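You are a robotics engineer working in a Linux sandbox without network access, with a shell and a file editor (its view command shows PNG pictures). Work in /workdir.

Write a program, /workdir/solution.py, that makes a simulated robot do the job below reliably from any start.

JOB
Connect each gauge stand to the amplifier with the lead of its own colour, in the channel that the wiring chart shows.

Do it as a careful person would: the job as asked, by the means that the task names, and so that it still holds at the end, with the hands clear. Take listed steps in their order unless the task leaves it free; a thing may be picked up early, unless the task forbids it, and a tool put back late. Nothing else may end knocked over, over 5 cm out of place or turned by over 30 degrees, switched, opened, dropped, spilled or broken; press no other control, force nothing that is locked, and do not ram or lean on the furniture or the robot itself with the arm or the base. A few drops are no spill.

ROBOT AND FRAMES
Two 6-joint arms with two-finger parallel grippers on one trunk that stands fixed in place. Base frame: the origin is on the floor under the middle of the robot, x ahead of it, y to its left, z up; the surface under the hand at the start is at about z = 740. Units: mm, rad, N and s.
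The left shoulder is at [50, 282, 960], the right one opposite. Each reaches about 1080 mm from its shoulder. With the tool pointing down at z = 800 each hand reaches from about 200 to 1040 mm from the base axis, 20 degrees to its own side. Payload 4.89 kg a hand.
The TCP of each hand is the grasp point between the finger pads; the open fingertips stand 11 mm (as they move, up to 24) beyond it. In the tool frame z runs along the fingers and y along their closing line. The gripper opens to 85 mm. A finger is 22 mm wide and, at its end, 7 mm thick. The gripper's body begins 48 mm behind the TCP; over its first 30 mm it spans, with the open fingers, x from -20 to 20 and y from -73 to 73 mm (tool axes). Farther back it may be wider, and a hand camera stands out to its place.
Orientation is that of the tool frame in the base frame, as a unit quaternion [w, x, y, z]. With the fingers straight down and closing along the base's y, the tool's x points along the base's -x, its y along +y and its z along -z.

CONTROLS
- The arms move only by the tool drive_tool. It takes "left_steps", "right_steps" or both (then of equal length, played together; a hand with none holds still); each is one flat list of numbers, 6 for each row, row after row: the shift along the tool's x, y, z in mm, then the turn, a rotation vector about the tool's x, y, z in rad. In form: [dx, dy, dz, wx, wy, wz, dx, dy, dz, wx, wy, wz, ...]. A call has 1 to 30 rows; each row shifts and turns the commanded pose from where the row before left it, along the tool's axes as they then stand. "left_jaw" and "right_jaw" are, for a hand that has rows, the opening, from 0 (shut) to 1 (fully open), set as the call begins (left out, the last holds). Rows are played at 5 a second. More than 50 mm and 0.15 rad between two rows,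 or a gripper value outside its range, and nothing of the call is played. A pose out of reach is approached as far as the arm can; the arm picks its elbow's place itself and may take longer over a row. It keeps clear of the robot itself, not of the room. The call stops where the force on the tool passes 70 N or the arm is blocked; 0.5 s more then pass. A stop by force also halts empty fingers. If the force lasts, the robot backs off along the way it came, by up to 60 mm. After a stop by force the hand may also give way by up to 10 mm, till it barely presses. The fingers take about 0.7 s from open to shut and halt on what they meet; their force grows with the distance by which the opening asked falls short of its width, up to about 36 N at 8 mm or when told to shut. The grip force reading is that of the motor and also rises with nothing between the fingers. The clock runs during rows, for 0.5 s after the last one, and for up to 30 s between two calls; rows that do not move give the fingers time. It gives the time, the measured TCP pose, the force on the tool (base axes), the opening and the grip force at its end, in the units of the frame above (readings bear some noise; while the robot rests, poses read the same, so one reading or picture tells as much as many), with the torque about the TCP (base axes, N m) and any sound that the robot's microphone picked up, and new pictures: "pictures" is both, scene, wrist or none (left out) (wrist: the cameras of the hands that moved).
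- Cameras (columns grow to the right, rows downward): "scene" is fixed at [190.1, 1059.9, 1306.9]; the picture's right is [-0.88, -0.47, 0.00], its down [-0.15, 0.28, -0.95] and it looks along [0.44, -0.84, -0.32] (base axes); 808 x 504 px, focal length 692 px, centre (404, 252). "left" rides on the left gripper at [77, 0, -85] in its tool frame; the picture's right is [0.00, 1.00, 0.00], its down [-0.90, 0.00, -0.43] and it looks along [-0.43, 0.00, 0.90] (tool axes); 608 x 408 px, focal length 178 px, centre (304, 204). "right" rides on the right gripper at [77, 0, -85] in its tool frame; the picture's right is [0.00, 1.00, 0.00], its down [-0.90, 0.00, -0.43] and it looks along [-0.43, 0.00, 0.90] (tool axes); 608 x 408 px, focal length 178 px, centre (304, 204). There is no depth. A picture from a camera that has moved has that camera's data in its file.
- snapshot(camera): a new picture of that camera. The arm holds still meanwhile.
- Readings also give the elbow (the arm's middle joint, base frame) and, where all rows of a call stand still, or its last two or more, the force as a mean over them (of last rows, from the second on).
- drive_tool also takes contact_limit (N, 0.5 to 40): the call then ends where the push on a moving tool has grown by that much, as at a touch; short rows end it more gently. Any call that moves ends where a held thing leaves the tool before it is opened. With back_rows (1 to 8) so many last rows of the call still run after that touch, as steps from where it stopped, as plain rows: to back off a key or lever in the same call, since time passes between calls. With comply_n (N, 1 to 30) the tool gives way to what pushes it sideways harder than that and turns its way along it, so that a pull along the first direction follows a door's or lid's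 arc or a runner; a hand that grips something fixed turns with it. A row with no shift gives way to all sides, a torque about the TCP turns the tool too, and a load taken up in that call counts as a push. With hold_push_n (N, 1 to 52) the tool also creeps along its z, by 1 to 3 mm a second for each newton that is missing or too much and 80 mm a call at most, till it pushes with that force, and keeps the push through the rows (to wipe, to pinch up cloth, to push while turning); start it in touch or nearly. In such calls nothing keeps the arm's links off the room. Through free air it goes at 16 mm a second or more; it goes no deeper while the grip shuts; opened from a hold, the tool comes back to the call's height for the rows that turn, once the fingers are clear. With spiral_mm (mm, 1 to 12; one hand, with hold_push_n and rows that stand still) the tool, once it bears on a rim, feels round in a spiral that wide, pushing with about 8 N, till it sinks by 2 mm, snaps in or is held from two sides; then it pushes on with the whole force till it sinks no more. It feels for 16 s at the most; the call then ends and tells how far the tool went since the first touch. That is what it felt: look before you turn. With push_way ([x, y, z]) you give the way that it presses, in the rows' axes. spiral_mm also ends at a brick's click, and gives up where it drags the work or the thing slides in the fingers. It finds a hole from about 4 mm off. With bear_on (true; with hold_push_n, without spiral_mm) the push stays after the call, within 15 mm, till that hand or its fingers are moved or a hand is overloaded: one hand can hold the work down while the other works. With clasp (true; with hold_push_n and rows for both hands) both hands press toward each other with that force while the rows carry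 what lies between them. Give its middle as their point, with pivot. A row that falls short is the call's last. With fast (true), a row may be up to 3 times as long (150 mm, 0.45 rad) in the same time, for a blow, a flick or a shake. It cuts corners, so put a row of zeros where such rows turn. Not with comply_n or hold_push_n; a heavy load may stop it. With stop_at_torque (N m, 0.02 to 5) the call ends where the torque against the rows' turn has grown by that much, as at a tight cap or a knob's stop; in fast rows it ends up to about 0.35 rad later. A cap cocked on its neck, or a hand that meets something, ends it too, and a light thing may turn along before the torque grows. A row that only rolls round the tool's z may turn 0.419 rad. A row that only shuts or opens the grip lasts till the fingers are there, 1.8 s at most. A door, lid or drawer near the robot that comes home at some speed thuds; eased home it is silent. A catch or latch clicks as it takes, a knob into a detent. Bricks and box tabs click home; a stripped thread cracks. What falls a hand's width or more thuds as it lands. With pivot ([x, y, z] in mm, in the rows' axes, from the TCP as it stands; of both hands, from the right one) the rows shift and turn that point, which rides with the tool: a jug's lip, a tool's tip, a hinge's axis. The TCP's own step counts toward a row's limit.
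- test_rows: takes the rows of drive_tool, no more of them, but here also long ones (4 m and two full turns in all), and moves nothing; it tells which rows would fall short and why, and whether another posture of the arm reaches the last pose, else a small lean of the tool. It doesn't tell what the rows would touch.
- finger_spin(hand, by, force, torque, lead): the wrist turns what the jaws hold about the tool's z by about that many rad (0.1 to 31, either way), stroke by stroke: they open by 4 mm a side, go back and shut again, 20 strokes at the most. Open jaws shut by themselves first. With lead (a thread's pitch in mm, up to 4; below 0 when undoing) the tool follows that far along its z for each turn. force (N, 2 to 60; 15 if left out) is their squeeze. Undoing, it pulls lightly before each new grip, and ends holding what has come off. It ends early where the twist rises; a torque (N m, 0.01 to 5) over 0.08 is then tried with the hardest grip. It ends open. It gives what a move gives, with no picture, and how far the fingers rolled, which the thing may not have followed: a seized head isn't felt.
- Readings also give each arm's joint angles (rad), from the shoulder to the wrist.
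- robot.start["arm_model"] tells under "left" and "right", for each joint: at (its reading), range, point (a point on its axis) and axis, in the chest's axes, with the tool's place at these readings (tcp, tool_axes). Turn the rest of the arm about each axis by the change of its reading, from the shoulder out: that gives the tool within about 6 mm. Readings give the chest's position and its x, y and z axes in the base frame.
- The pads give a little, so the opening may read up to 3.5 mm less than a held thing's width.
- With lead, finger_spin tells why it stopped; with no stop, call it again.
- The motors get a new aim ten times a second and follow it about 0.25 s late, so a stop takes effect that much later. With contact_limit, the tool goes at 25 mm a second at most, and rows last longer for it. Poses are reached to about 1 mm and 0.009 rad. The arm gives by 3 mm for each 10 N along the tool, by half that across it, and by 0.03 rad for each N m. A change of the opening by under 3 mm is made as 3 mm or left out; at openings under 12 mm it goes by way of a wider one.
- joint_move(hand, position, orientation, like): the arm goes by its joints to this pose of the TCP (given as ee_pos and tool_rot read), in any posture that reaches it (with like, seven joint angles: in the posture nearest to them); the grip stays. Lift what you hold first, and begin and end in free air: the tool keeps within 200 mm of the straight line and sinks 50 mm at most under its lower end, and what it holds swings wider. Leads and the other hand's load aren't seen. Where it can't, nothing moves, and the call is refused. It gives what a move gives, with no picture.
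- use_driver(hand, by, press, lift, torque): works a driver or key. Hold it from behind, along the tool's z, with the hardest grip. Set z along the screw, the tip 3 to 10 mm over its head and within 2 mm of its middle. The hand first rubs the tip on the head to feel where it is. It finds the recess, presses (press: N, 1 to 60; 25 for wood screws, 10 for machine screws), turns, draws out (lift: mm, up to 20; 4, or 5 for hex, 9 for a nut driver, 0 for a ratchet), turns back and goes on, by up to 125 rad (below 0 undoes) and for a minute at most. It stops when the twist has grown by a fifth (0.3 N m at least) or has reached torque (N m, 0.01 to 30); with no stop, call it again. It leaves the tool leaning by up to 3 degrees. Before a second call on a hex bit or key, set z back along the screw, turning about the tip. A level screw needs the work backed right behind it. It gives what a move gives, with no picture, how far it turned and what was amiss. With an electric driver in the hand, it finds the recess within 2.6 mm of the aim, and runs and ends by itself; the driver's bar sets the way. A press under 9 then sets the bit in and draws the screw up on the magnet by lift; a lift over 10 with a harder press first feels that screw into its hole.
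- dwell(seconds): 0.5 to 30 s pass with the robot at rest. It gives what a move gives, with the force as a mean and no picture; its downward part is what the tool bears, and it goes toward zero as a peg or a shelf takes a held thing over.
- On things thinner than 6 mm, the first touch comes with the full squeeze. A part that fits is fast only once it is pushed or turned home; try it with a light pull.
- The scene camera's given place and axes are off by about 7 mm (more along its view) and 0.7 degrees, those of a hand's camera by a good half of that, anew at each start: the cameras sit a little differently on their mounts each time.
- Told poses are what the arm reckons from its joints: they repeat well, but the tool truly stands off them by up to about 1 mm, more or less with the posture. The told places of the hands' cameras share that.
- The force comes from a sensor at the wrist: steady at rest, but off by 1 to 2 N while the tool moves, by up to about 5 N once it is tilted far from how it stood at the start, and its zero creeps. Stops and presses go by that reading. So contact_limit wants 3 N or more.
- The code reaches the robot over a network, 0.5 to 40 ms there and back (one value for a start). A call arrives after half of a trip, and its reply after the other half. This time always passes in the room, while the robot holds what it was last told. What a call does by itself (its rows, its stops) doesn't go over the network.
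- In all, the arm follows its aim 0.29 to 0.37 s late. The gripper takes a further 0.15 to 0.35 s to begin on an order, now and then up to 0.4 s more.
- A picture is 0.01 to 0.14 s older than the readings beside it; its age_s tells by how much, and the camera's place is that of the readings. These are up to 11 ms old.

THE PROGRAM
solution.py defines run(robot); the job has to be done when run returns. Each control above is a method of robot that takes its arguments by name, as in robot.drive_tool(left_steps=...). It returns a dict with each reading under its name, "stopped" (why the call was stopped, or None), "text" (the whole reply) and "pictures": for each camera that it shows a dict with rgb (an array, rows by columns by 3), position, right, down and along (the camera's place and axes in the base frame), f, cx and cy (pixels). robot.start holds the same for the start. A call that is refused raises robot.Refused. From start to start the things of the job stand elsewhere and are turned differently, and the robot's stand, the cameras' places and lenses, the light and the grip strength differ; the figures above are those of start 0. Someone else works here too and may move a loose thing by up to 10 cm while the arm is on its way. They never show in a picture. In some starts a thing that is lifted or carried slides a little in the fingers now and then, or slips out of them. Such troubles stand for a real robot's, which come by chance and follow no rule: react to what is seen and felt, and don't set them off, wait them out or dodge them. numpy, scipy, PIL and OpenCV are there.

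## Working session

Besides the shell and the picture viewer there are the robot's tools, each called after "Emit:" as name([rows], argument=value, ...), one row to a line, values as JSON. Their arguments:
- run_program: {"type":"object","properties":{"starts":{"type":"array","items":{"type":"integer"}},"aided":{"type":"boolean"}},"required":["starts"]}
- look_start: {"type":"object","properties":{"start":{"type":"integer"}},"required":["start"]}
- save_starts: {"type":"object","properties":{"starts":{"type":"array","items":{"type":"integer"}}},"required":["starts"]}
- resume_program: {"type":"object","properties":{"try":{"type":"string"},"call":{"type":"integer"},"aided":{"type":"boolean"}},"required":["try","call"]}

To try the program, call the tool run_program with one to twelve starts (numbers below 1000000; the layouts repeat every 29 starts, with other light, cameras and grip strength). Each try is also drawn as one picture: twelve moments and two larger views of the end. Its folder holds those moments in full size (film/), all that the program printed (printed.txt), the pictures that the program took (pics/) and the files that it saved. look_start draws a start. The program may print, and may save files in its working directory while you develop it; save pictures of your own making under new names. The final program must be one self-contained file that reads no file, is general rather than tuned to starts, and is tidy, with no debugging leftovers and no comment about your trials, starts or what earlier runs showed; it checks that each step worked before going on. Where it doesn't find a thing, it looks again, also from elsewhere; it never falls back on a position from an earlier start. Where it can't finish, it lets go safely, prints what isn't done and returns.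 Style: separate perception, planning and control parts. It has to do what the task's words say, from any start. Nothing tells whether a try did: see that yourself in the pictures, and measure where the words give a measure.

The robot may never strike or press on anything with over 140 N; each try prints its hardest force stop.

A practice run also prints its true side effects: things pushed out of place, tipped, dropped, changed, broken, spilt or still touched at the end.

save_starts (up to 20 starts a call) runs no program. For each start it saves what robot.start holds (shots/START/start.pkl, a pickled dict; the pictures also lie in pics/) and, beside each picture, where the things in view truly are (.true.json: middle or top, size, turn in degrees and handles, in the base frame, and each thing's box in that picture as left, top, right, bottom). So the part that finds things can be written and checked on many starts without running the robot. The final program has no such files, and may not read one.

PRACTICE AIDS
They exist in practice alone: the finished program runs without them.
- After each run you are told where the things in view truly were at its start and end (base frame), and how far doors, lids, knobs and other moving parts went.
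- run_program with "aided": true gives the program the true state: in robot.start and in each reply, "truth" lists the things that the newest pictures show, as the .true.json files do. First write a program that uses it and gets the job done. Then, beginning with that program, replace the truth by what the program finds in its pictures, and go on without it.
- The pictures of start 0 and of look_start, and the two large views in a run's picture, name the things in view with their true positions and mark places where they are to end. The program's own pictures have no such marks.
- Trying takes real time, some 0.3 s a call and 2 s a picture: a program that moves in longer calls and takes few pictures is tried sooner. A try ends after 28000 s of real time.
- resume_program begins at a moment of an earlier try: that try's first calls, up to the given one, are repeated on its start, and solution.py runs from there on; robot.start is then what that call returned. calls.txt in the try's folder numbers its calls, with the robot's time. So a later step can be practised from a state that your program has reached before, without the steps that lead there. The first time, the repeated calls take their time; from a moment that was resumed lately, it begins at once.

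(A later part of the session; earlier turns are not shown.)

```bash
cd /workdir/dev; ls; wc -l parts/*; cat build.sh; cat parts/p7_job.py
```

```text
ba0.py
build.sh
debug.py
e1.py
e2.py
e3.py
e4.py
e5.py
e6.py
e7.py
e8.py
e9.py
ed.py
kin.py
m0.png
m1.png
mont.py
n.py
o1.py
o2.py
p.py
parts
parts_v12
parts_v15
parts_v17
parts_v18
preset.py
s.py
sol.py
t1.py
t10.py
t11.py
t12.py
t13.py
t14.py
t15.py
t16.py
t17.py
t18.py
t19.py
t2.py
t20.py
t21.py
t22.py
t23.py
t24.py
t25.py
t26.py
t3.py
t4.py
t5.py
t6.py
t7.py
t8.py
t9.py
top.py
truth.py
tv.py
v.py
x1.py
xlib.py
   226 parts/p0_head.py
   111 parts/p1_picture.py
   217 parts/p2_boxes.py
   102 parts/p3_chart.py
   247 parts/p4_plugs.py
   558 parts/p5_plan.py
   136 parts/p6_control.py
   482 parts/p7_job.py
  2079 total
#!/bin/bash
cd /workdir/dev; cat parts/p*.py > sol.py
[ "$1" = dbg ] && cat sol.py debug.py > ../solution.py
[ "$1" = final ] && cp sol.py ../solution.py
python3 -c "import sol"
# ----------------------------------------------------------------------------
# The job
# ----------------------------------------------------------------------------

# Views are given for the left hand, and mirrored for the right one.
# First looks: TCP x, y, z, yaw and tilt (degrees).
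FIRST_VIEWS = ((640, 200, 990, 0, 40), (600, 330, 1000, 10, 35), (600, 130, 1020, -10, 30))
# Socket looks: the spot looked at (left of the amplifier), yaw, distance, elevation, tilt.
SOCKET_VIEWS = ((260, 0, 230, 25, 48), (290, 35, 300, 45, 25), (130, -10, 300, 60, 5), (80, -50, 270, 30, 42))
# Chart and bench looks: TCP ahead of the front faces, left of the amplifier, z, yaw, tilt.
CHART_VIEWS = ((-40, 140, 1060, -15, 78), (60, 130, 1090, -25, 82), (-100, 170, 1050, -20, 75))
BENCH_VIEWS = ((-60, 200, 985, 0, -10), (-30, 110, 1000, 0, -18), (-50, 380, 970, 0, 0))
PARKING = (500, 450, 1000, 0, 0)

CARRY_LIMIT = 9.0
PUSH_LIMIT = 48.0
BRACE_FORCE = 32.0
LABEL_HEIGHT = 17.0
SEATED_DEPTH = 13.0     # from here on a socket holds its plug
MOST_MOVES = 45
MOST_TROUBLES = 6       # in a row


def mirrored(hand, x, y, z, yaw, tilt, origin=(0.0, 0.0)):
    side = SIDES[hand]
    return Pose(np.array([origin[0] + x, origin[1] + side * y, z]), tool_axes(rad(side * yaw), rad(tilt)))


def viewpoint(target, yaw, distance, elevation, tilt):
    """The hand's pose that has its camera at this distance and bearing from a target."""
    axes = tool_axes(yaw, tilt)
    eye = target - distance * (math.cos(elevation) * heading(yaw) - math.sin(elevation) * UP)
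    return Pose(eye - axes @ CAMERA_PLACE, axes)


def holding(held, plug, lean):
    """The hand's pose that puts a held plug (tool frame), pin ahead, at a level plug's place."""
    axes = tool_axes(plug.yaw, math.atan2(held.axis[2], -held.axis[0]))
    return Pose(plug.along(PIN_TIP) - axes @ held.along(PIN_TIP), axes).rolled(plug, lean)


def showing(held, plug, lean):
    """Like holding, but lowered till the camera sees the barrel's front against a stand's white label."""
    pose = holding(held, plug, 0)
    eye, front = pose.to_base(CAMERA_PLACE), plug.along(BARREL_HALF) + BARREL_RADIUS * UP
    behind = front + (front - eye) * (HOME_DEPTH + LINE_UP_GAP) / ((front - eye) @ plug.axis)
    return pose.moved(-np.clip(behind[2] - BENCH - LABEL_HEIGHT, 4, 18) * UP).rolled(plug, lean)


class Job:
    """Looks, chooses a move, makes it and checks it, till every socket has its plug."""

    def __init__(self, robot):
        self.arms, self.scene = Arms(robot), Scene()
        start = robot.start
        self.planner = Planner(self.scene, {
            hand: Reach(start["arm_model"][hand], start["chest position"], start["chest axes"]) for hand in SIDES})
        self.surveyed = False
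        self.moved = set()      # the boxes that have been seen to move since the last survey
        self.presses = []
        self.carrier = None     # the hand that holds a plug

    # Looking

    def go(self, goals, opening=FULL_OPENING, plug=None, within=6.0):
        """Bring empty hands to poses, round whatever is known to be in the way."""
        routes = {hand: [goal] for hand, goal in goals.items()}
        if self.scene.boxes:
            obstacles = Obstacles(self.scene, plug)
            routes = {hand: obstacles.route(self.arms.aims[hand], goal, round(opening)) for hand, goal in goals.items()}
        self.arms.travel(routes, within, opening=opening)

    def park(self, *hands):
        self.go({hand: mirrored(hand, *PARKING) for hand in hands}, within=np.inf)

    def look_from(self, pose_of):
        self.go({hand: pose_of(hand) for hand in SIDES}, within=np.inf)
        return [self.arms.look(hand) for hand in SIDES]

    @property
    def origin(self):
        """The foremost front face's x and the amplifier's y."""
        return min(box.x for box in self.scene.boxes.values()), self.scene.boxes[AMPLIFIER].y

    def survey(self):
        """Find the stands and the amplifier, and settle the cameras' mounts on their sockets."""
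        names, boxes, pictures, old = [AMPLIFIER, *HUES], {}, [], self.scene.boxes
        for view in FIRST_VIEWS:
            pictures += self.look_from(lambda hand: mirrored(hand, *view))
            boxes.update(find_boxes(pictures[-2:], [name for name in names if name not in boxes]))
            if len(boxes) == len(names):
                break
        else:
            raise Trouble("not found: " + ", ".join(name for name in names if name not in boxes))
        self.scene.boxes = boxes
        x, y = self.origin
        for left, yaw, distance, elevation, tilt in SOCKET_VIEWS:
            pictures += self.look_from(lambda hand: viewpoint(
                np.array([x, y + SIDES[hand] * left, BENCH + SOCKET_HEIGHT]),
                rad(SIDES[hand] * yaw), distance, rad(elevation), rad(tilt)))
        calibrate(pictures, boxes, self.arms.mounts, self.scene.filled)
        for colour in HUES:
            boxes[colour].yaw = stand_yaw(pictures, boxes[colour])
        for name, box in old.items():
            if all((name, index) in self.scene.filled for index in range(len(box.offsets))):
                boxes[name] = replace(boxes[name], rough=True) if name in self.moved else box
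        self.surveyed, self.moved = True, set()

    def read_wiring(self):
        readings = []
        for view in CHART_VIEWS:
            readings += filter(None, map(read_chart, self.look_from(lambda hand: mirrored(hand, *view, self.origin))))
            wiring = wiring_from(readings)
            if wiring:
                for colour, channel in wiring.items():
                    self.scene.wanted[colour, 0] = self.scene.wanted[AMPLIFIER, channel] = colour
                return
        raise Trouble("the wiring chart could not be read")

    def look_over_bench(self, view):
        """Add a view to what is known of the bench; gives whether every plug is accounted for."""
        scene, last = self.scene, view == BENCH_VIEWS[-1]
        for picture in self.look_from(lambda hand: mirrored(hand, *view, self.origin)):
            scene.bench.add(picture)
        gaps = {socket: scene.bench.standing_out(scene.entering(socket, HOME_DEPTH))
                for socket in scene.filled if not scene.boxes[socket[0]].rough}
        # A plug that has snapped home does not leave without a sound.
        sure = set() if self.arms.popped else scene.home
        amiss = {socket for socket, gap in gaps.items() if gap is not None
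                 and (12 < gap < np.inf if socket in sure else gap > 5)}
        if last:
            scene.home -= amiss
            scene.filled -= {socket for socket in amiss if gaps[socket] == np.inf}
        scene.loose = [plug for colour in HUES for plug in
                       scene.bench.plugs(colour, len(scene.free_sockets(colour)), 0.52 if last else 0.62)]
        scene.bench.mark_cords(scene.loose)
        return last or (not amiss & scene.home and len(scene.loose) + len(scene.filled) == len(scene.wanted))

    def look_closely(self, hand, plugs):
        """Find lying plugs again in a picture from just above them."""
        scene, found = self.scene, []
        picture = self.arms.look(hand)
        scene.bench.add(picture)
        for old in plugs:
            pattern = plug_pattern(picture, old.colour, scene.bench.shown[-1])
            plug = fit_lying_plug(picture, old.colour, pattern, old.centre, 6)
            if plug.score < 0.55 or np.linalg.norm(plug.centre - old.centre) > 12:
                raise Trouble(f"the {old.colour} plug is not where it was")
            scene.loose = [plug if other is old else other for other in scene.loose]
            found.append(plug)
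        scene.bench.mark_cords(scene.loose)
        return found

    # Drawing a lead aside

    def draw_aside(self, sweep):
        arms, hand, colour = self.arms, sweep.hand, sweep.plug.colour
        self.park(other_hand(hand))
        self.go({hand: sweep.poses[0].moved(HOVER * UP - 30 * sweep.plug.axis)})
        self.look_closely(hand, self.scene.plugs(colour))
        self.planner.at_work, pair = hand, self.scene.pair(colour)
        sweep = pair and self.planner.sweep(pair)
        if sweep is None or sweep.hand != hand:
            raise Trouble(f"no way aside for the {colour} lead")
        start, *rest = sweep.poses
        self.go({hand: start.moved(HOVER * UP)}, opening=0)
        arms.travel({hand: [start.moved(15 * UP)]}, step=15)
        arms.tare(hand)
        arms.follow({hand: [start]}, step=3, contact_limit=5)
        if arms.pose(hand).position[2] > start.position[2] + 1.5:
            raise Trouble("something lies under the fingers")
        ahead = subdivide(sweep.poses, 30, 1)
        for rise in (0, 0.7, 1.4):
            if not arms.follow({hand: [pose.moved(rise * UP) for pose in ahead]}, contact_limit=CARRY_LIMIT, pause=False):
                break
            if np.linalg.norm(arms.force(hand)[:2]) > 5:
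                raise Trouble(f"the {colour} lead caught on something")
            ahead = ahead[np.argmin([pose.gap(arms.pose(hand))[0] for pose in ahead]):]
        back = rest[-1].toward(rest[-2], 11 / rest[-1].gap(rest[-2])[0])
        arms.travel({hand: [back, back.moved(HOVER * UP)]}, step=15)

    # Handling a plug

    def approach(self, move):
        """Hover over the plug and look closely; gives the move as it stands after that look."""
        for _ in range(3):
            self.park(other_hand(move.hand))
            self.go({move.hand: move.grip.pose(move.plug).moved(HOVER * UP)}, move.grip.opening, move.plug)
            plug, = self.look_closely(move.hand, [move.plug])
            again = self.planner.replan(move, plug)
            if again is None:
                raise Trouble(f"no room to take the {plug.colour} plug")
            distance, angle = again.grip.pose(plug).gap(move.grip.pose(move.plug))
            same, move = again.hand == move.hand and distance < 25 and angle < 0.7, again
            if same:
                return move
        raise Trouble("no grip was settled on")

    def pick(self, move):
        """Take the plug; gives it in the tool frame."""
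        arms, hand, grip = self.arms, move.hand, move.grip
        pose = grip.pose(move.plug)
        self.go({hand: pose.moved(HOVER * UP)}, grip.opening, move.plug)
        if not arms.feel_along(hand, [pose.moved(19 * UP)], limit=6, step=6):
            arms.follow({hand: [pose]}, step=3, contact_limit=5)
        if arms.pose(hand).position[2] > pose.position[2] + 2:
            raise Trouble("something lies under the fingers")
        self.carrier = hand
        arms.set_opening(hand, 0)
        if not -3.5 < arms.opening(hand) - grip.thickness < (1.5 if move.spot is None or not grip.turn else 10):
            raise Trouble(f"the fingers shut to {arms.opening(hand):.1f} mm, not on the plug alone")
        held = grip.held(move.plug).in_tool(arms.pose(hand))
        held.centre[1] = held.axis[1] = 0
        held.axis /= np.linalg.norm(held.axis)
        return (see_held(arms.look(hand), held, lying=True) if move.spot is None else None) or held

    def carry(self, move, poses):
        caught = self.arms.feel_along(move.hand, poses, CARRY_LIMIT, step=30)
        if self.arms.opening(move.hand) < move.grip.thickness / 2:
            raise Trouble(f"the {move.plug.colour} plug slipped out")
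        if caught:
            raise Trouble(f"the {move.plug.colour} lead caught on something")

    def carry_to(self, move, held, goal):
        """Lift the plug over the other leads, carry it across and come down on a pose."""
        start = self.arms.aims[move.hand]
        height = BENCH + 20 + (CARRY_HEIGHT if start.gap(goal)[0] > 120 else HOVER)
        start, above = (pose.moved(max(0, height - pose.position[2]) * UP) for pose in (start, goal))
        across = Obstacles(self.scene, move.plug).route(start, above, round(move.grip.thickness), held)
        self.carry(move, [start, *across, goal])

    def lay_down(self, move, held, spot):
        arms, pose = self.arms, move.grip.shut().pose(spot)
        if move.way:
            self.carry(move, [arms.aims[move.hand].moved(CARRY_HEIGHT * UP), *move.way])
        else:
            self.carry_to(move, held, pose.moved(12 * UP))
        arms.follow({move.hand: [pose]}, step=3, contact_limit=4)
        self.release(move.hand)

    def release(self, hand):
        self.arms.set_opening(hand, max(RELEASE_OPENING, self.arms.opening(hand)))
        self.carrier = None
        self.arms.follow({hand: [self.arms.aims[hand].raised(HOVER)]}, step=15)

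    def line_up(self, move, held):
        """Hold the pin before the socket, and see where both are; gives the plug in the tool frame."""
        scene = self.scene
        box, index = scene.boxes[move.socket[0]], move.socket[1]
        pose = showing(held, scene.entering(move.socket, -LINE_UP_GAP), move.lean)
        self.carry_to(move, held, pose)
        picture = self.arms.look(move.hand)
        seen = see_held(picture, held, lying=False)
        if seen is None:
            self.carry(move, [pose.moved(-70 * heading(box.yaw))])
            seen = see_held(self.arms.look(move.hand), held, lying=False)
            self.carry(move, [pose])
        if seen is None or np.linalg.norm(seen.centre - held.centre) > 7:
            raise Trouble(f"the {held.colour} plug has slid in the fingers")
        offset = socket_offset(picture, box, index)
        if offset is None:
            self.surveyed = False
            raise Trouble(f"no socket where that of the {box.name} box should be")
        box.x, box.y, _ = box.place([0, offset[0], 0])
        pose = holding(seen, scene.entering(move.socket, SEATED_DEPTH + 6), move.lean)
        if (Obstacles(replace(scene, loose=[])).room(hand_balls(pose, RELEASE_OPENING)) < 0
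                or not self.planner.reach[move.hand].covers(pose)):
            raise Trouble(f"the {held.colour} plug sits askew in the fingers")
        return seen

    def depth(self, hand, held, socket):
        """How far the pin's tip is inside the box."""
        return self.scene.boxes[socket[0]].local(self.arms.pose(hand).to_base(held.along(PIN_TIP)))[0]

    def find_mouth(self, move, held):
        """Poke lightly at the socket; if the pin bears on the rim, feel round for the hole."""
        arms, hand, entry = self.arms, move.hand, self.scene.entering(move.socket, -7)
        arms.travel({hand: [holding(held, entry, move.lean)]}, step=8)
        arms.centre(hand, held.along(PIN_TIP), entry.along(PIN_TIP))
        arms.tare(hand)
        arms.shift(hand, 17 * entry.axis, step=1, contact_limit=6)
        for _ in range(2):
            if self.depth(hand, held, move.socket) > 6.5:
                return
            arms.feel_round(hand, entry.axis)
        if self.depth(hand, held, move.socket) < 6.5:
            raise Trouble(f"the {held.colour} pin did not find its socket")

    def push(self, hand, held, socket, limit, deepest):
        """Push a plug on till it snaps, the force passes a limit or it is at the deepest; then ease off.

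        The hand gives way to the side as it goes, since a side load jams the pin.
        """
        arms, way = self.arms, self.scene.entering(socket, 0).axis
        for _ in range(30):
            force, depth = -arms.force(hand) @ way, self.depth(hand, held, socket)
            aside = arms.force(hand) + force * way
            straight = np.linalg.norm(aside) < 2 + force / 20
            if arms.snapped or depth > deepest or force > limit + 8 * (not straight):
                break
            ahead = np.clip(min(0.7 * (HOME_DEPTH - depth), (limit - force) / ARM_STIFFNESS + 1), 1.5, 3.5)
            arms.shift(hand, ahead * (1 if straight else 0.2) * way + 0.8 * aside / ARM_STIFFNESS, step=2.5)
        arms.shift(hand, arms.force(hand) / ARM_STIFFNESS)

    def insert(self, move, held):
        """Push the plug in as far as it goes without shifting the box."""
        name, index = move.socket
        self.arms.snapped = False
        self.find_mouth(move, held)
        limit = 18 - abs(self.scene.boxes[name].offsets[index]) / 15
        self.push(move.hand, held, move.socket, limit, HOME_DEPTH + min(2, 3 - move.grip.along))
        if not self.arms.snapped and self.depth(move.hand, held, move.socket) < SEATED_DEPTH:
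            raise Trouble(f"the {held.colour} pin jams in its socket")

    def hold_down(self, hand, pose):
        self.go({hand: pose.moved(BRACE_RISE * UP)}, opening=0)
        self.arms.travel({hand: [pose.moved(10 * UP)]}, step=15)
        if self.arms.follow({hand: [pose.moved(-8 * UP)]}, step=3, contact_limit=6):
            self.arms.bear_down(hand, BRACE_FORCE)

    def press_home(self, socket, hand=None):
        """Push a plug that is in its socket home from behind, where the fingers cannot slip on it."""
        arms, scene = self.arms, self.scene
        press = self.planner.press(socket, hand)
        if press is None:
            raise Trouble(f"no hand reaches the {scene.wanted[socket]} plug")
        hand, idle = press.hand, other_hand(press.hand)
        plug = scene.entering(socket, SEATED_DEPTH - 6)
        pose = astride(plug, press.tilt, press.lean)
        self.park(*(SIDES if press.brace else [idle]))
        if press.brace:
            self.hold_down(idle, press.brace)
        self.go({hand: pose.raised(HOVER)}, RELEASE_OPENING)
        arms.follow({hand: [pose.raised(20), pose]}, step=10, contact_limit=CARRY_LIMIT)
        arms.centre(hand, np.zeros(3), pose.position)
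        arms.snapped, held = False, plug.in_tool(pose)
        arms.set_opening(hand, ASTRIDE_OPENING)
        arms.tare(hand)
        self.push(hand, held, socket, 5, HOME_DEPTH + 12)
        arms.set_opening(hand, 0)
        self.push(hand, held, socket, PUSH_LIMIT, max(HOME_DEPTH + 5, self.depth(hand, held, socket) + 11))
        if arms.snapped:
            scene.home.add(socket)
        else:
            box = scene.boxes[socket[0]]
            deep, left, _ = box.local(arms.pose(hand).to_base(held.along(PIN_TIP)))
            box.x, box.y, _ = box.place([max(0, deep - HOME_DEPTH), left - box.offsets[socket[1]], 0])
        self.release(hand)
        if press.brace:
            arms.travel({idle: [press.brace.moved(BRACE_RISE * UP)]}, step=15)
            self.park(hand)
            self.park(idle)
        if not arms.snapped:
            self.surveyed = False
            raise Trouble(f"the {plug.colour} plug did not snap home")

    def make(self, move):
        held = self.pick(move)
        try:
            back = self.planner.way_out(move)
            if back:
                self.carry(move, [self.arms.aims[move.hand].moved(UP - back * move.plug.axis)])
            if move.spot is not None:
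                self.lay_down(move, held, move.spot)
                self.planner.relayed = None if move.way else move
                return
            held = self.line_up(move, held)
            self.insert(move, held)
        except Trouble:
            with contextlib.suppress(Trouble):
                self.put_aside(move, held)
            raise
        self.release(move.hand)
        self.scene.filled.add(move.socket)
        self.scene.loose = [plug for plug in self.scene.loose if plug is not move.plug]
        if self.arms.snapped:
            self.scene.home.add(move.socket)
        else:
            self.press_home(move.socket, move.hand)

    def put_aside(self, move, held):
        """After a failure, lay a plug that is still held back on the bench."""
        arms, hand = self.arms, move.hand
        if arms.opening(hand) < move.grip.thickness / 2:
            return
        if move.spot is None and self.depth(hand, held, move.socket) > -15:
            arms.shift(hand, -30 * held.in_base(arms.pose(hand)).axis, step=5)
        spot = self.planner.spot_for(move, held.in_base(arms.pose(hand)))
        self.lay_down(replace(move, way=None), held, spot or move.plug)

    def free_hands(self):
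        """Set down what is held and raise the hands, feeling for a cord that they may have hooked."""
        arms = self.arms
        for hand in SIDES:
            if hand == self.carrier and arms.opening(hand) > 2:
                arms.shift(hand, (BENCH + 28 - arms.aims[hand].position[2]) * UP, step=20, contact_limit=5)
            if hand == self.carrier or arms.pose(hand).position[2] < BENCH + 75:
                self.release(hand)
            for opening in (None, 0, 50):
                rise = BENCH + 215 - arms.aims[hand].position[2]
                if rise < 5 or not arms.shift(hand, rise * UP, opening=opening, contact_limit=CARRY_LIMIT):
                    break
                arms.shift(hand, -30 * UP, contact_limit=CARRY_LIMIT)
            else:
                raise Trouble(f"the {hand} hand is caught in a cord")

    # The whole

    def missing(self):
        return [socket for socket in self.scene.wanted if socket not in self.scene.home]

    def step(self):
        """Look, and do the next thing; gives True once the look shows that nothing is left to do."""
        scene, planner, earlier = self.scene, self.planner, self.scene.bench
        if not self.surveyed:
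            self.survey()
            earlier = None
        if not scene.wanted:
            self.read_wiring()
        scene.bench = BenchView(scene.boxes, scene.seated())
        for view in BENCH_VIEWS:
            complete = self.look_over_bench(view)
            if earlier is not None:
                self.moved = {name for name, box in scene.boxes.items() if scene.bench.change_at(box, earlier) > 0.1}
            if self.moved:
                self.surveyed = False
                raise Trouble("moved: " + ", ".join(self.moved))
            if not complete:
                continue
            if not self.missing():
                return True
            for socket in scene.filled - scene.home:
                if self.presses.count(socket) < 2:
                    self.presses.append(socket)
                    return self.press_home(socket)
            move = planner.next_clearing()
            if move is not None:
                planner.cleared.append(move.plug.colour)
            if isinstance(move, Sweep):
                return self.draw_aside(move)
            move = move or planner.next_move(3) or planner.next_move(25)
            if move is not None:
                try:
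                    move = self.approach(move)
                    return self.make(move)
                except Trouble:
                    planner.failures.append(move)
                    raise
        raise Trouble("no plug that can be taken was found")

    def work(self):
        troubles = 0
        for _ in range(MOST_MOVES):
            try:
                if self.step():
                    break
                troubles = 0
            except Exception as trouble:    # also a refused call, or a picture that makes no sense
                print(f"Trying again: {trouble}.")
                troubles += 1
                self.free_hands()
            if troubles >= MOST_TROUBLES:
                break
        self.park(*SIDES)

    def report(self):
        if not self.scene.wanted:
            print("Not done: no lead is connected.")
        for name, index in self.missing():
            place = f"channel {index + 1}" if name == AMPLIFIER else f"the {name} stand"
            print(f"Not done: the {self.scene.wanted[name, index]} lead is not in {place}.")
        if self.scene.wanted and not self.missing():
            print("All four stands are connected.")


def run(robot):
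    job = Job(robot)
    try:
        job.work()
    except (Trouble, robot.Refused) as trouble:
        print(f"Stopped: {trouble}.")
    job.report()
```

```bash
cd /workdir/dev; cat parts/p0_head.py parts/p6_control.py
```

```text
"""Wire four gauge stands to the amplifier as the wiring chart shows.

The file has four parts: perception (pictures to places), planning (places to
grips and routes), control (guarded arm moves) and the job that joins them.
Lengths are in mm, angles in rad and forces in N, all in the base frame.
"""
import contextlib
import functools
import itertools
import math
from dataclasses import dataclass, field, replace

import cv2
import numpy as np
from scipy import ndimage, optimize, spatial
from scipy.spatial.transform import Rotation

# ----------------------------------------------------------------------------
# Dimensions and geometry
# ----------------------------------------------------------------------------

rad = math.radians
UP = np.array([0.0, 0.0, 1.0])
SIDES = {"left": 1, "right": -1}
HUES = {"red": 2, "yellow": 48, "green": 122, "blue": 213}
AMPLIFIER = "amplifier"

BENCH = 740.0
SOCKET_HEIGHT = 45.0
CHANNEL_OFFSETS = (75.0, 25.0, -25.0, -75.0)    # channels 1 to 4, to the left
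BOX_DEPTH = 110.0
BARREL_RADIUS, BARREL_HALF = 7.0, 17.5
PIN_RADIUS, PIN_TIP = 3.0, 45.5                 # along a plug, from its barrel's middle
BOOT_RADIUS, BOOT_END = 4.0, -27.5
HOME_DEPTH = PIN_TIP - BARREL_HALF
CORD_RADIUS = 2.3
CAMERA_PLACE = np.array([77.0, 0.0, -85.0])     # tool frame
ACROSS = np.array([0.0, 1.0, 0.0])              # tool frame: the fingers' closing line


def other_hand(hand):
    return "left" if hand == "right" else "right"


def heading(yaw):
    return np.array([math.cos(yaw), math.sin(yaw), 0.0])


def level_axes(yaw):
    """Columns: ahead, left and up for something that is turned by yaw."""
    return np.column_stack([heading(yaw), heading(yaw + math.pi / 2), UP])


def wrap(angle):
    return (angle + math.pi) % (2 * math.pi) - math.pi


def turn_matrix(vector):
    return Rotation.from_rotvec(vector).as_matrix()


def turn_vector(matrix):
    return Rotation.from_matrix(matrix).as_rotvec()


def tool_axes(yaw, tilt):
    """Fingers point down, swung forward by tilt toward yaw; the camera trails."""
    z = math.sin(tilt) * heading(yaw) - math.cos(tilt) * UP
    x = -math.cos(tilt) * heading(yaw) - math.sin(tilt) * UP
    return np.column_stack([x, heading(yaw + math.pi / 2), z])


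def lattice(*axes):
    return np.array(list(itertools.product(*axes)), float)


def fingertip(opening):
    """How far the fingertips stand beyond the TCP."""
    return 24.0 - 0.92 * (57.15 - math.sqrt(57.15 ** 2 - (opening / 2 - 4.9) ** 2))


@functools.lru_cache(maxsize=None)
def gripper_balls(opening):
    """The hand with its camera as balls: rows of x, y, z, radius (tool frame)."""
    tip, inner = fingertip(opening), opening / 2
    joint = np.array([inner + 25.0, tip - 49.0])
    knuckle = np.array([56.0 + 0.08 * opening, -64.0 - 0.27 * opening])
    half = [(x, inner + 3.5, tip - back, 3.5) for x in (-7.5, 0, 7.5) for back in (3.5, 10)]
    half += [(x, inner + 7.0, tip - back, 7.0) for x in (-5, 5) for back in (18, 27, 36)]
    half += [(x, inner + 15.0, tip - 42.0, 7.0) for x in (-6, 6)]
    for share in np.linspace(0, 1, 5):
        half += [(x, *(joint + share * (knuckle - joint)), 8.0) for x in (-6, 6)]
        half += [(x, inner + 8.0 + share * (5.0 - inner), tip - 46.0 - 50.0 * share, 8.0)
                 for x in (-12, 12)]
    half += [(0, 22.0, -72.0, 23.0), (0, 42.0, -84.0, 14.0)]
    balls = half + [(x, -y, z, r) for x, y, z, r in half]
    balls += [(0, 0, z, 42.0) for z in range(-110, -280, -28)]
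    balls += [(88.0, 0, -100.0, 32.0), (55.0, 0, -115.0, 20.0)]
    return np.array(balls, float)


@dataclass
class Pose:
    position: np.ndarray
    axes: np.ndarray

    def moved(self, shift):
        return Pose(self.position + shift, self.axes)

    def raised(self, distance):
        """Moved upward between the fingers: straight up unless the hand leans sideways."""
        way = UP - self.axes[2, 1] * self.axes[:, 1]
        return self.moved(distance * way / np.linalg.norm(way))

    def rolled(self, plug, lean):
        """Leant sideways about a plug's axis."""
        turn = turn_matrix(lean * plug.axis)
        return Pose(plug.centre + turn @ (self.position - plug.centre), turn @ self.axes)

    def to_base(self, points):
        return self.position + np.asarray(points) @ self.axes.T

    def to_tool(self, points):
        return (np.asarray(points) - self.position) @ self.axes

    @property
    def angles(self):
        """Yaw, tilt and sideways lean."""
        return Rotation.from_matrix(self.axes @ tool_axes(0, 0)).as_euler("ZYX") * [1, -1, 1]

    def toward(self, other, share):
        """A pose in between; the wrist turns by way of straight ahead."""
        angles = self.angles + share * (other.angles - self.angles)
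        axes = Rotation.from_euler("ZYX", angles * [1, -1, 1]).as_matrix() @ tool_axes(0, 0)
        return Pose(self.position + share * (other.position - self.position), axes)

    def gap(self, other):
        """Distance and angle to another pose."""
        return (np.linalg.norm(other.position - self.position),
                np.linalg.norm(other.angles - self.angles))


def subdivide(poses, step, turn):
    """The poses after the first, with more between them: step mm and turn rad apart at most."""
    fine = []
    for start, end in zip(poses, poses[1:]):
        distance, angle = start.gap(end)
        count = max(1, math.ceil(distance / step), math.ceil(angle / turn))
        fine += [start.toward(end, (k + 1) / count) for k in range(count)]
    return fine


@dataclass
class Box:
    """A gauge stand (named by its colour) or the amplifier.

    x, y is the middle of its front face; yaw is the way that a plug goes in.
    """
    name: str
    x: float
    y: float
    yaw: float
    rough: bool = False     # placed without a sight of a socket

    @property
    def half_width(self):
        return 105.0 if self.name == AMPLIFIER else 40.0

    @property
    def offsets(self):
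        return CHANNEL_OFFSETS if self.name == AMPLIFIER else (0.0,)

    def place(self, points):
        """From (into the box, to the left, above the bench) to the base frame."""
        return np.array([self.x, self.y, BENCH]) + np.asarray(points) @ level_axes(self.yaw).T

    def local(self, points):
        return (np.asarray(points) - [self.x, self.y, BENCH]) @ level_axes(self.yaw)

    def socket(self, index=0):
        return self.place([0.0, self.offsets[index], SOCKET_HEIGHT])

    def blocks(self):
        """Its solid parts, each as lowest and highest corner in its own frame."""
        body = ((0, -self.half_width, 0), (BOX_DEPTH, self.half_width, 72))
        return [body] if self.name == AMPLIFIER else [body, ((26, -38, 70), (BOX_DEPTH, 24, 192))]


@dataclass
class Plug:
    """A plug: the middle of its barrel and the way that its pin points."""
    colour: str
    centre: np.ndarray
    axis: np.ndarray
    score: float = 0.0

    @property
    def yaw(self):
        return math.atan2(self.axis[1], self.axis[0])

    def along(self, distance):
        return self.centre + np.multiply.outer(distance, self.axis)

    def balls(self):
        """The plug as balls: rows of x, y, z, radius."""
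        places, radii = np.array([(-24, 4), (-12, 7), (-6, 7), (0, 7), (6, 7), (12, 7),
                                  (24, 3), (33, 3), (42.5, 3)]).T
        return np.column_stack([self.along(places), radii])

    def in_tool(self, tool):
        return replace(self, centre=tool.to_tool(self.centre), axis=self.axis @ tool.axes)

    def in_base(self, tool):
        return replace(self, centre=tool.to_base(self.centre), axis=tool.axes @ self.axis)


def lying_plug(colour, x, y, yaw, score=0.0):
    return Plug(colour, np.array([x, y, BENCH + BARREL_RADIUS]), heading(yaw), score)


def entering_plug(colour, box, index, depth):
    """A plug in line with a socket, with its pin's tip depth mm inside."""
    axis = heading(box.yaw)
    return Plug(colour, box.socket(index) + (depth - PIN_TIP) * axis, axis)


# ----------------------------------------------------------------------------
# Control: the arms
# ----------------------------------------------------------------------------

FULL_OPENING = 85.0
ROWS_PER_CALL = 30
ARM_STIFFNESS = 3.0     # N for each mm
BLOCKED_FORCE = 12.0    # more than the force reading is ever off


class Trouble(Exception):
    """A step did not work out."""


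class Arms:
    """Drives the hands along poses and keeps track of where each is aimed."""

    def __init__(self, robot):
        self.robot = robot
        self.readings = dict(robot.start)
        self.aims = {hand: self.pose(hand) for hand in SIDES}
        self.mounts = {hand: np.zeros(6) for hand in SIDES}
        self.zeros = {hand: np.zeros(3) for hand in SIDES}
        self.snapped = False    # a plug was heard to go home
        self.popped = False     # a plug was heard to come out

    def pose(self, hand):
        w, x, y, z = self.readings[f"{hand}_tool_rot"]
        return Pose(np.array(self.readings[f"{hand}_ee_pos"], float), Rotation.from_quat([x, y, z, w]).as_matrix())

    def force(self, hand):
        return np.array(self.readings[f"{hand}_force"], float) - self.zeros[hand]

    def tare(self, hand):
        """Take the force that a hand in free air now reads as zero."""
        self.zeros[hand] = self.zeros[hand] + self.force(hand)

    def opening(self, hand):
        return self.readings[f"{hand}_grip_width"]

    def look(self, hand):
        data = self.robot.snapshot(camera=hand)["pictures"][hand]
        return Picture(data, hand, self.pose(hand), self.opening(hand), self.mounts[hand])

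    def play(self, paths, opening=None, **options):
        """One call, with a row for each pose of each hand's path; gives why it stopped early."""
        for hand, path in paths.items():
            rows = [np.r_[before.to_tool(pose.position), turn_vector(before.axes.T @ pose.axes)]
                    for before, pose in zip([self.aims[hand], *path], path)]
            options[f"{hand}_steps"] = np.round(rows, 6).ravel().tolist()
            if opening is not None:
                options[f"{hand}_jaw"] = opening / FULL_OPENING
        reply = self.robot.drive_tool(**options)
        self.readings.update(reply)
        self.snapped |= "snap" in str(reply.get("heard"))
        self.popped |= "pop" in str(reply.get("heard"))
        for hand, path in paths.items():
            self.aims[hand] = self._aim_after(hand, path, reply["stopped"])
        return reply["stopped"]

    def _aim_after(self, hand, path, stopped):
        if not stopped:
            return path[-1]
        pose = self.pose(hand)
        if "row's line" not in stopped:
            return pose
        return min(subdivide([self.aims[hand], *path], 0.4, 0.01),
                   key=lambda aim: np.dot(pose.gap(aim), (1, 100)))

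    def follow(self, routes, step=40.0, opening=None, pause=True, **options):
        """Drive hands together through their poses; gives why they stopped early."""
        paths = {}
        for hand, poses in routes.items():
            legs = zip([self.aims[hand], *poses], poses)
            paths[hand] = [pose for leg in legs for pose in subdivide(leg, step, 0.13) + [leg[1]] * pause]
        count = max(map(len, paths.values()))
        for first in range(0, count, ROWS_PER_CALL):
            rows = range(first, min(first + ROWS_PER_CALL, count))
            part = {hand: [path[min(row, len(path) - 1)] for row in rows] for hand, path in paths.items()}
            stopped = self.play(part, opening, **options)
            if stopped:
                return stopped
        return None

    def travel(self, routes, within=6.0, **options):
        """Follow routes through free air, and make sure that the hands end within so many mm of their goals."""
        for _ in range(3):
            stopped = self.follow(routes, **options)
            if stopped:
                raise Trouble(f"the way was blocked ({stopped})")
            gaps = {hand: self.pose(hand).gap(poses[-1]) for hand, poses in routes.items()}
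            routes = {hand: routes[hand][-1:] for hand, (distance, angle) in gaps.items()
                      if distance > 1.6 or angle > 0.016}
            if not routes:
                return
            self.aims.update({hand: self.pose(hand) for hand in routes})
            if any(np.linalg.norm(self.force(hand)) > BLOCKED_FORCE for hand in routes):
                raise Trouble("a hand has run into something")
        if any(gaps[hand][0] > within for hand in routes):
            raise Trouble("a hand did not reach its place")

    def feel_along(self, hand, poses, limit, step):
        """Follow poses exactly, but stop at a touch; gives whether there was one."""
        if self.follow({hand: poses}, step, contact_limit=limit):
            return True
        if self.pose(hand).gap(poses[-1])[0] > 1.6:
            self.travel({hand: poses[-1:]})
        return False

    def set_opening(self, hand, opening):
        self.play({hand: [self.aims[hand]]}, opening)

    def shift(self, hand, shift, step=40.0, **options):
        return self.follow({hand: [self.aims[hand].moved(shift)]}, step, **options)

    def centre(self, hand, point, goal):
        """Bring a point of the tool frame onto a goal, as closely as the joints allow."""
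        for _ in range(3):
            miss = goal - self.pose(hand).to_base(point)
            if np.linalg.norm(miss) < 0.7:
                return
            self.shift(hand, miss * (1 if np.linalg.norm(miss) > 2 else 0.7))

    def feel_round(self, hand, way):
        """Press lightly along a way, and search in a spiral for a hole."""
        aim = self.aims[hand]
        self.play({hand: [aim] * 5}, hold_push_n=9, spiral_mm=7, push_way=(way @ aim.axes).tolist())
        self.aims[hand] = self.pose(hand)

    def bear_down(self, hand, force):
        """Press straight down, and keep pressing till this hand is moved again."""
        aim = self.aims[hand]
        self.play({hand: [aim] * 8}, hold_push_n=force, bear_on=True, push_way=(-UP @ aim.axes).tolist())
        self.aims[hand] = self.pose(hand).moved(-force / ARM_STIFFNESS * UP)
```

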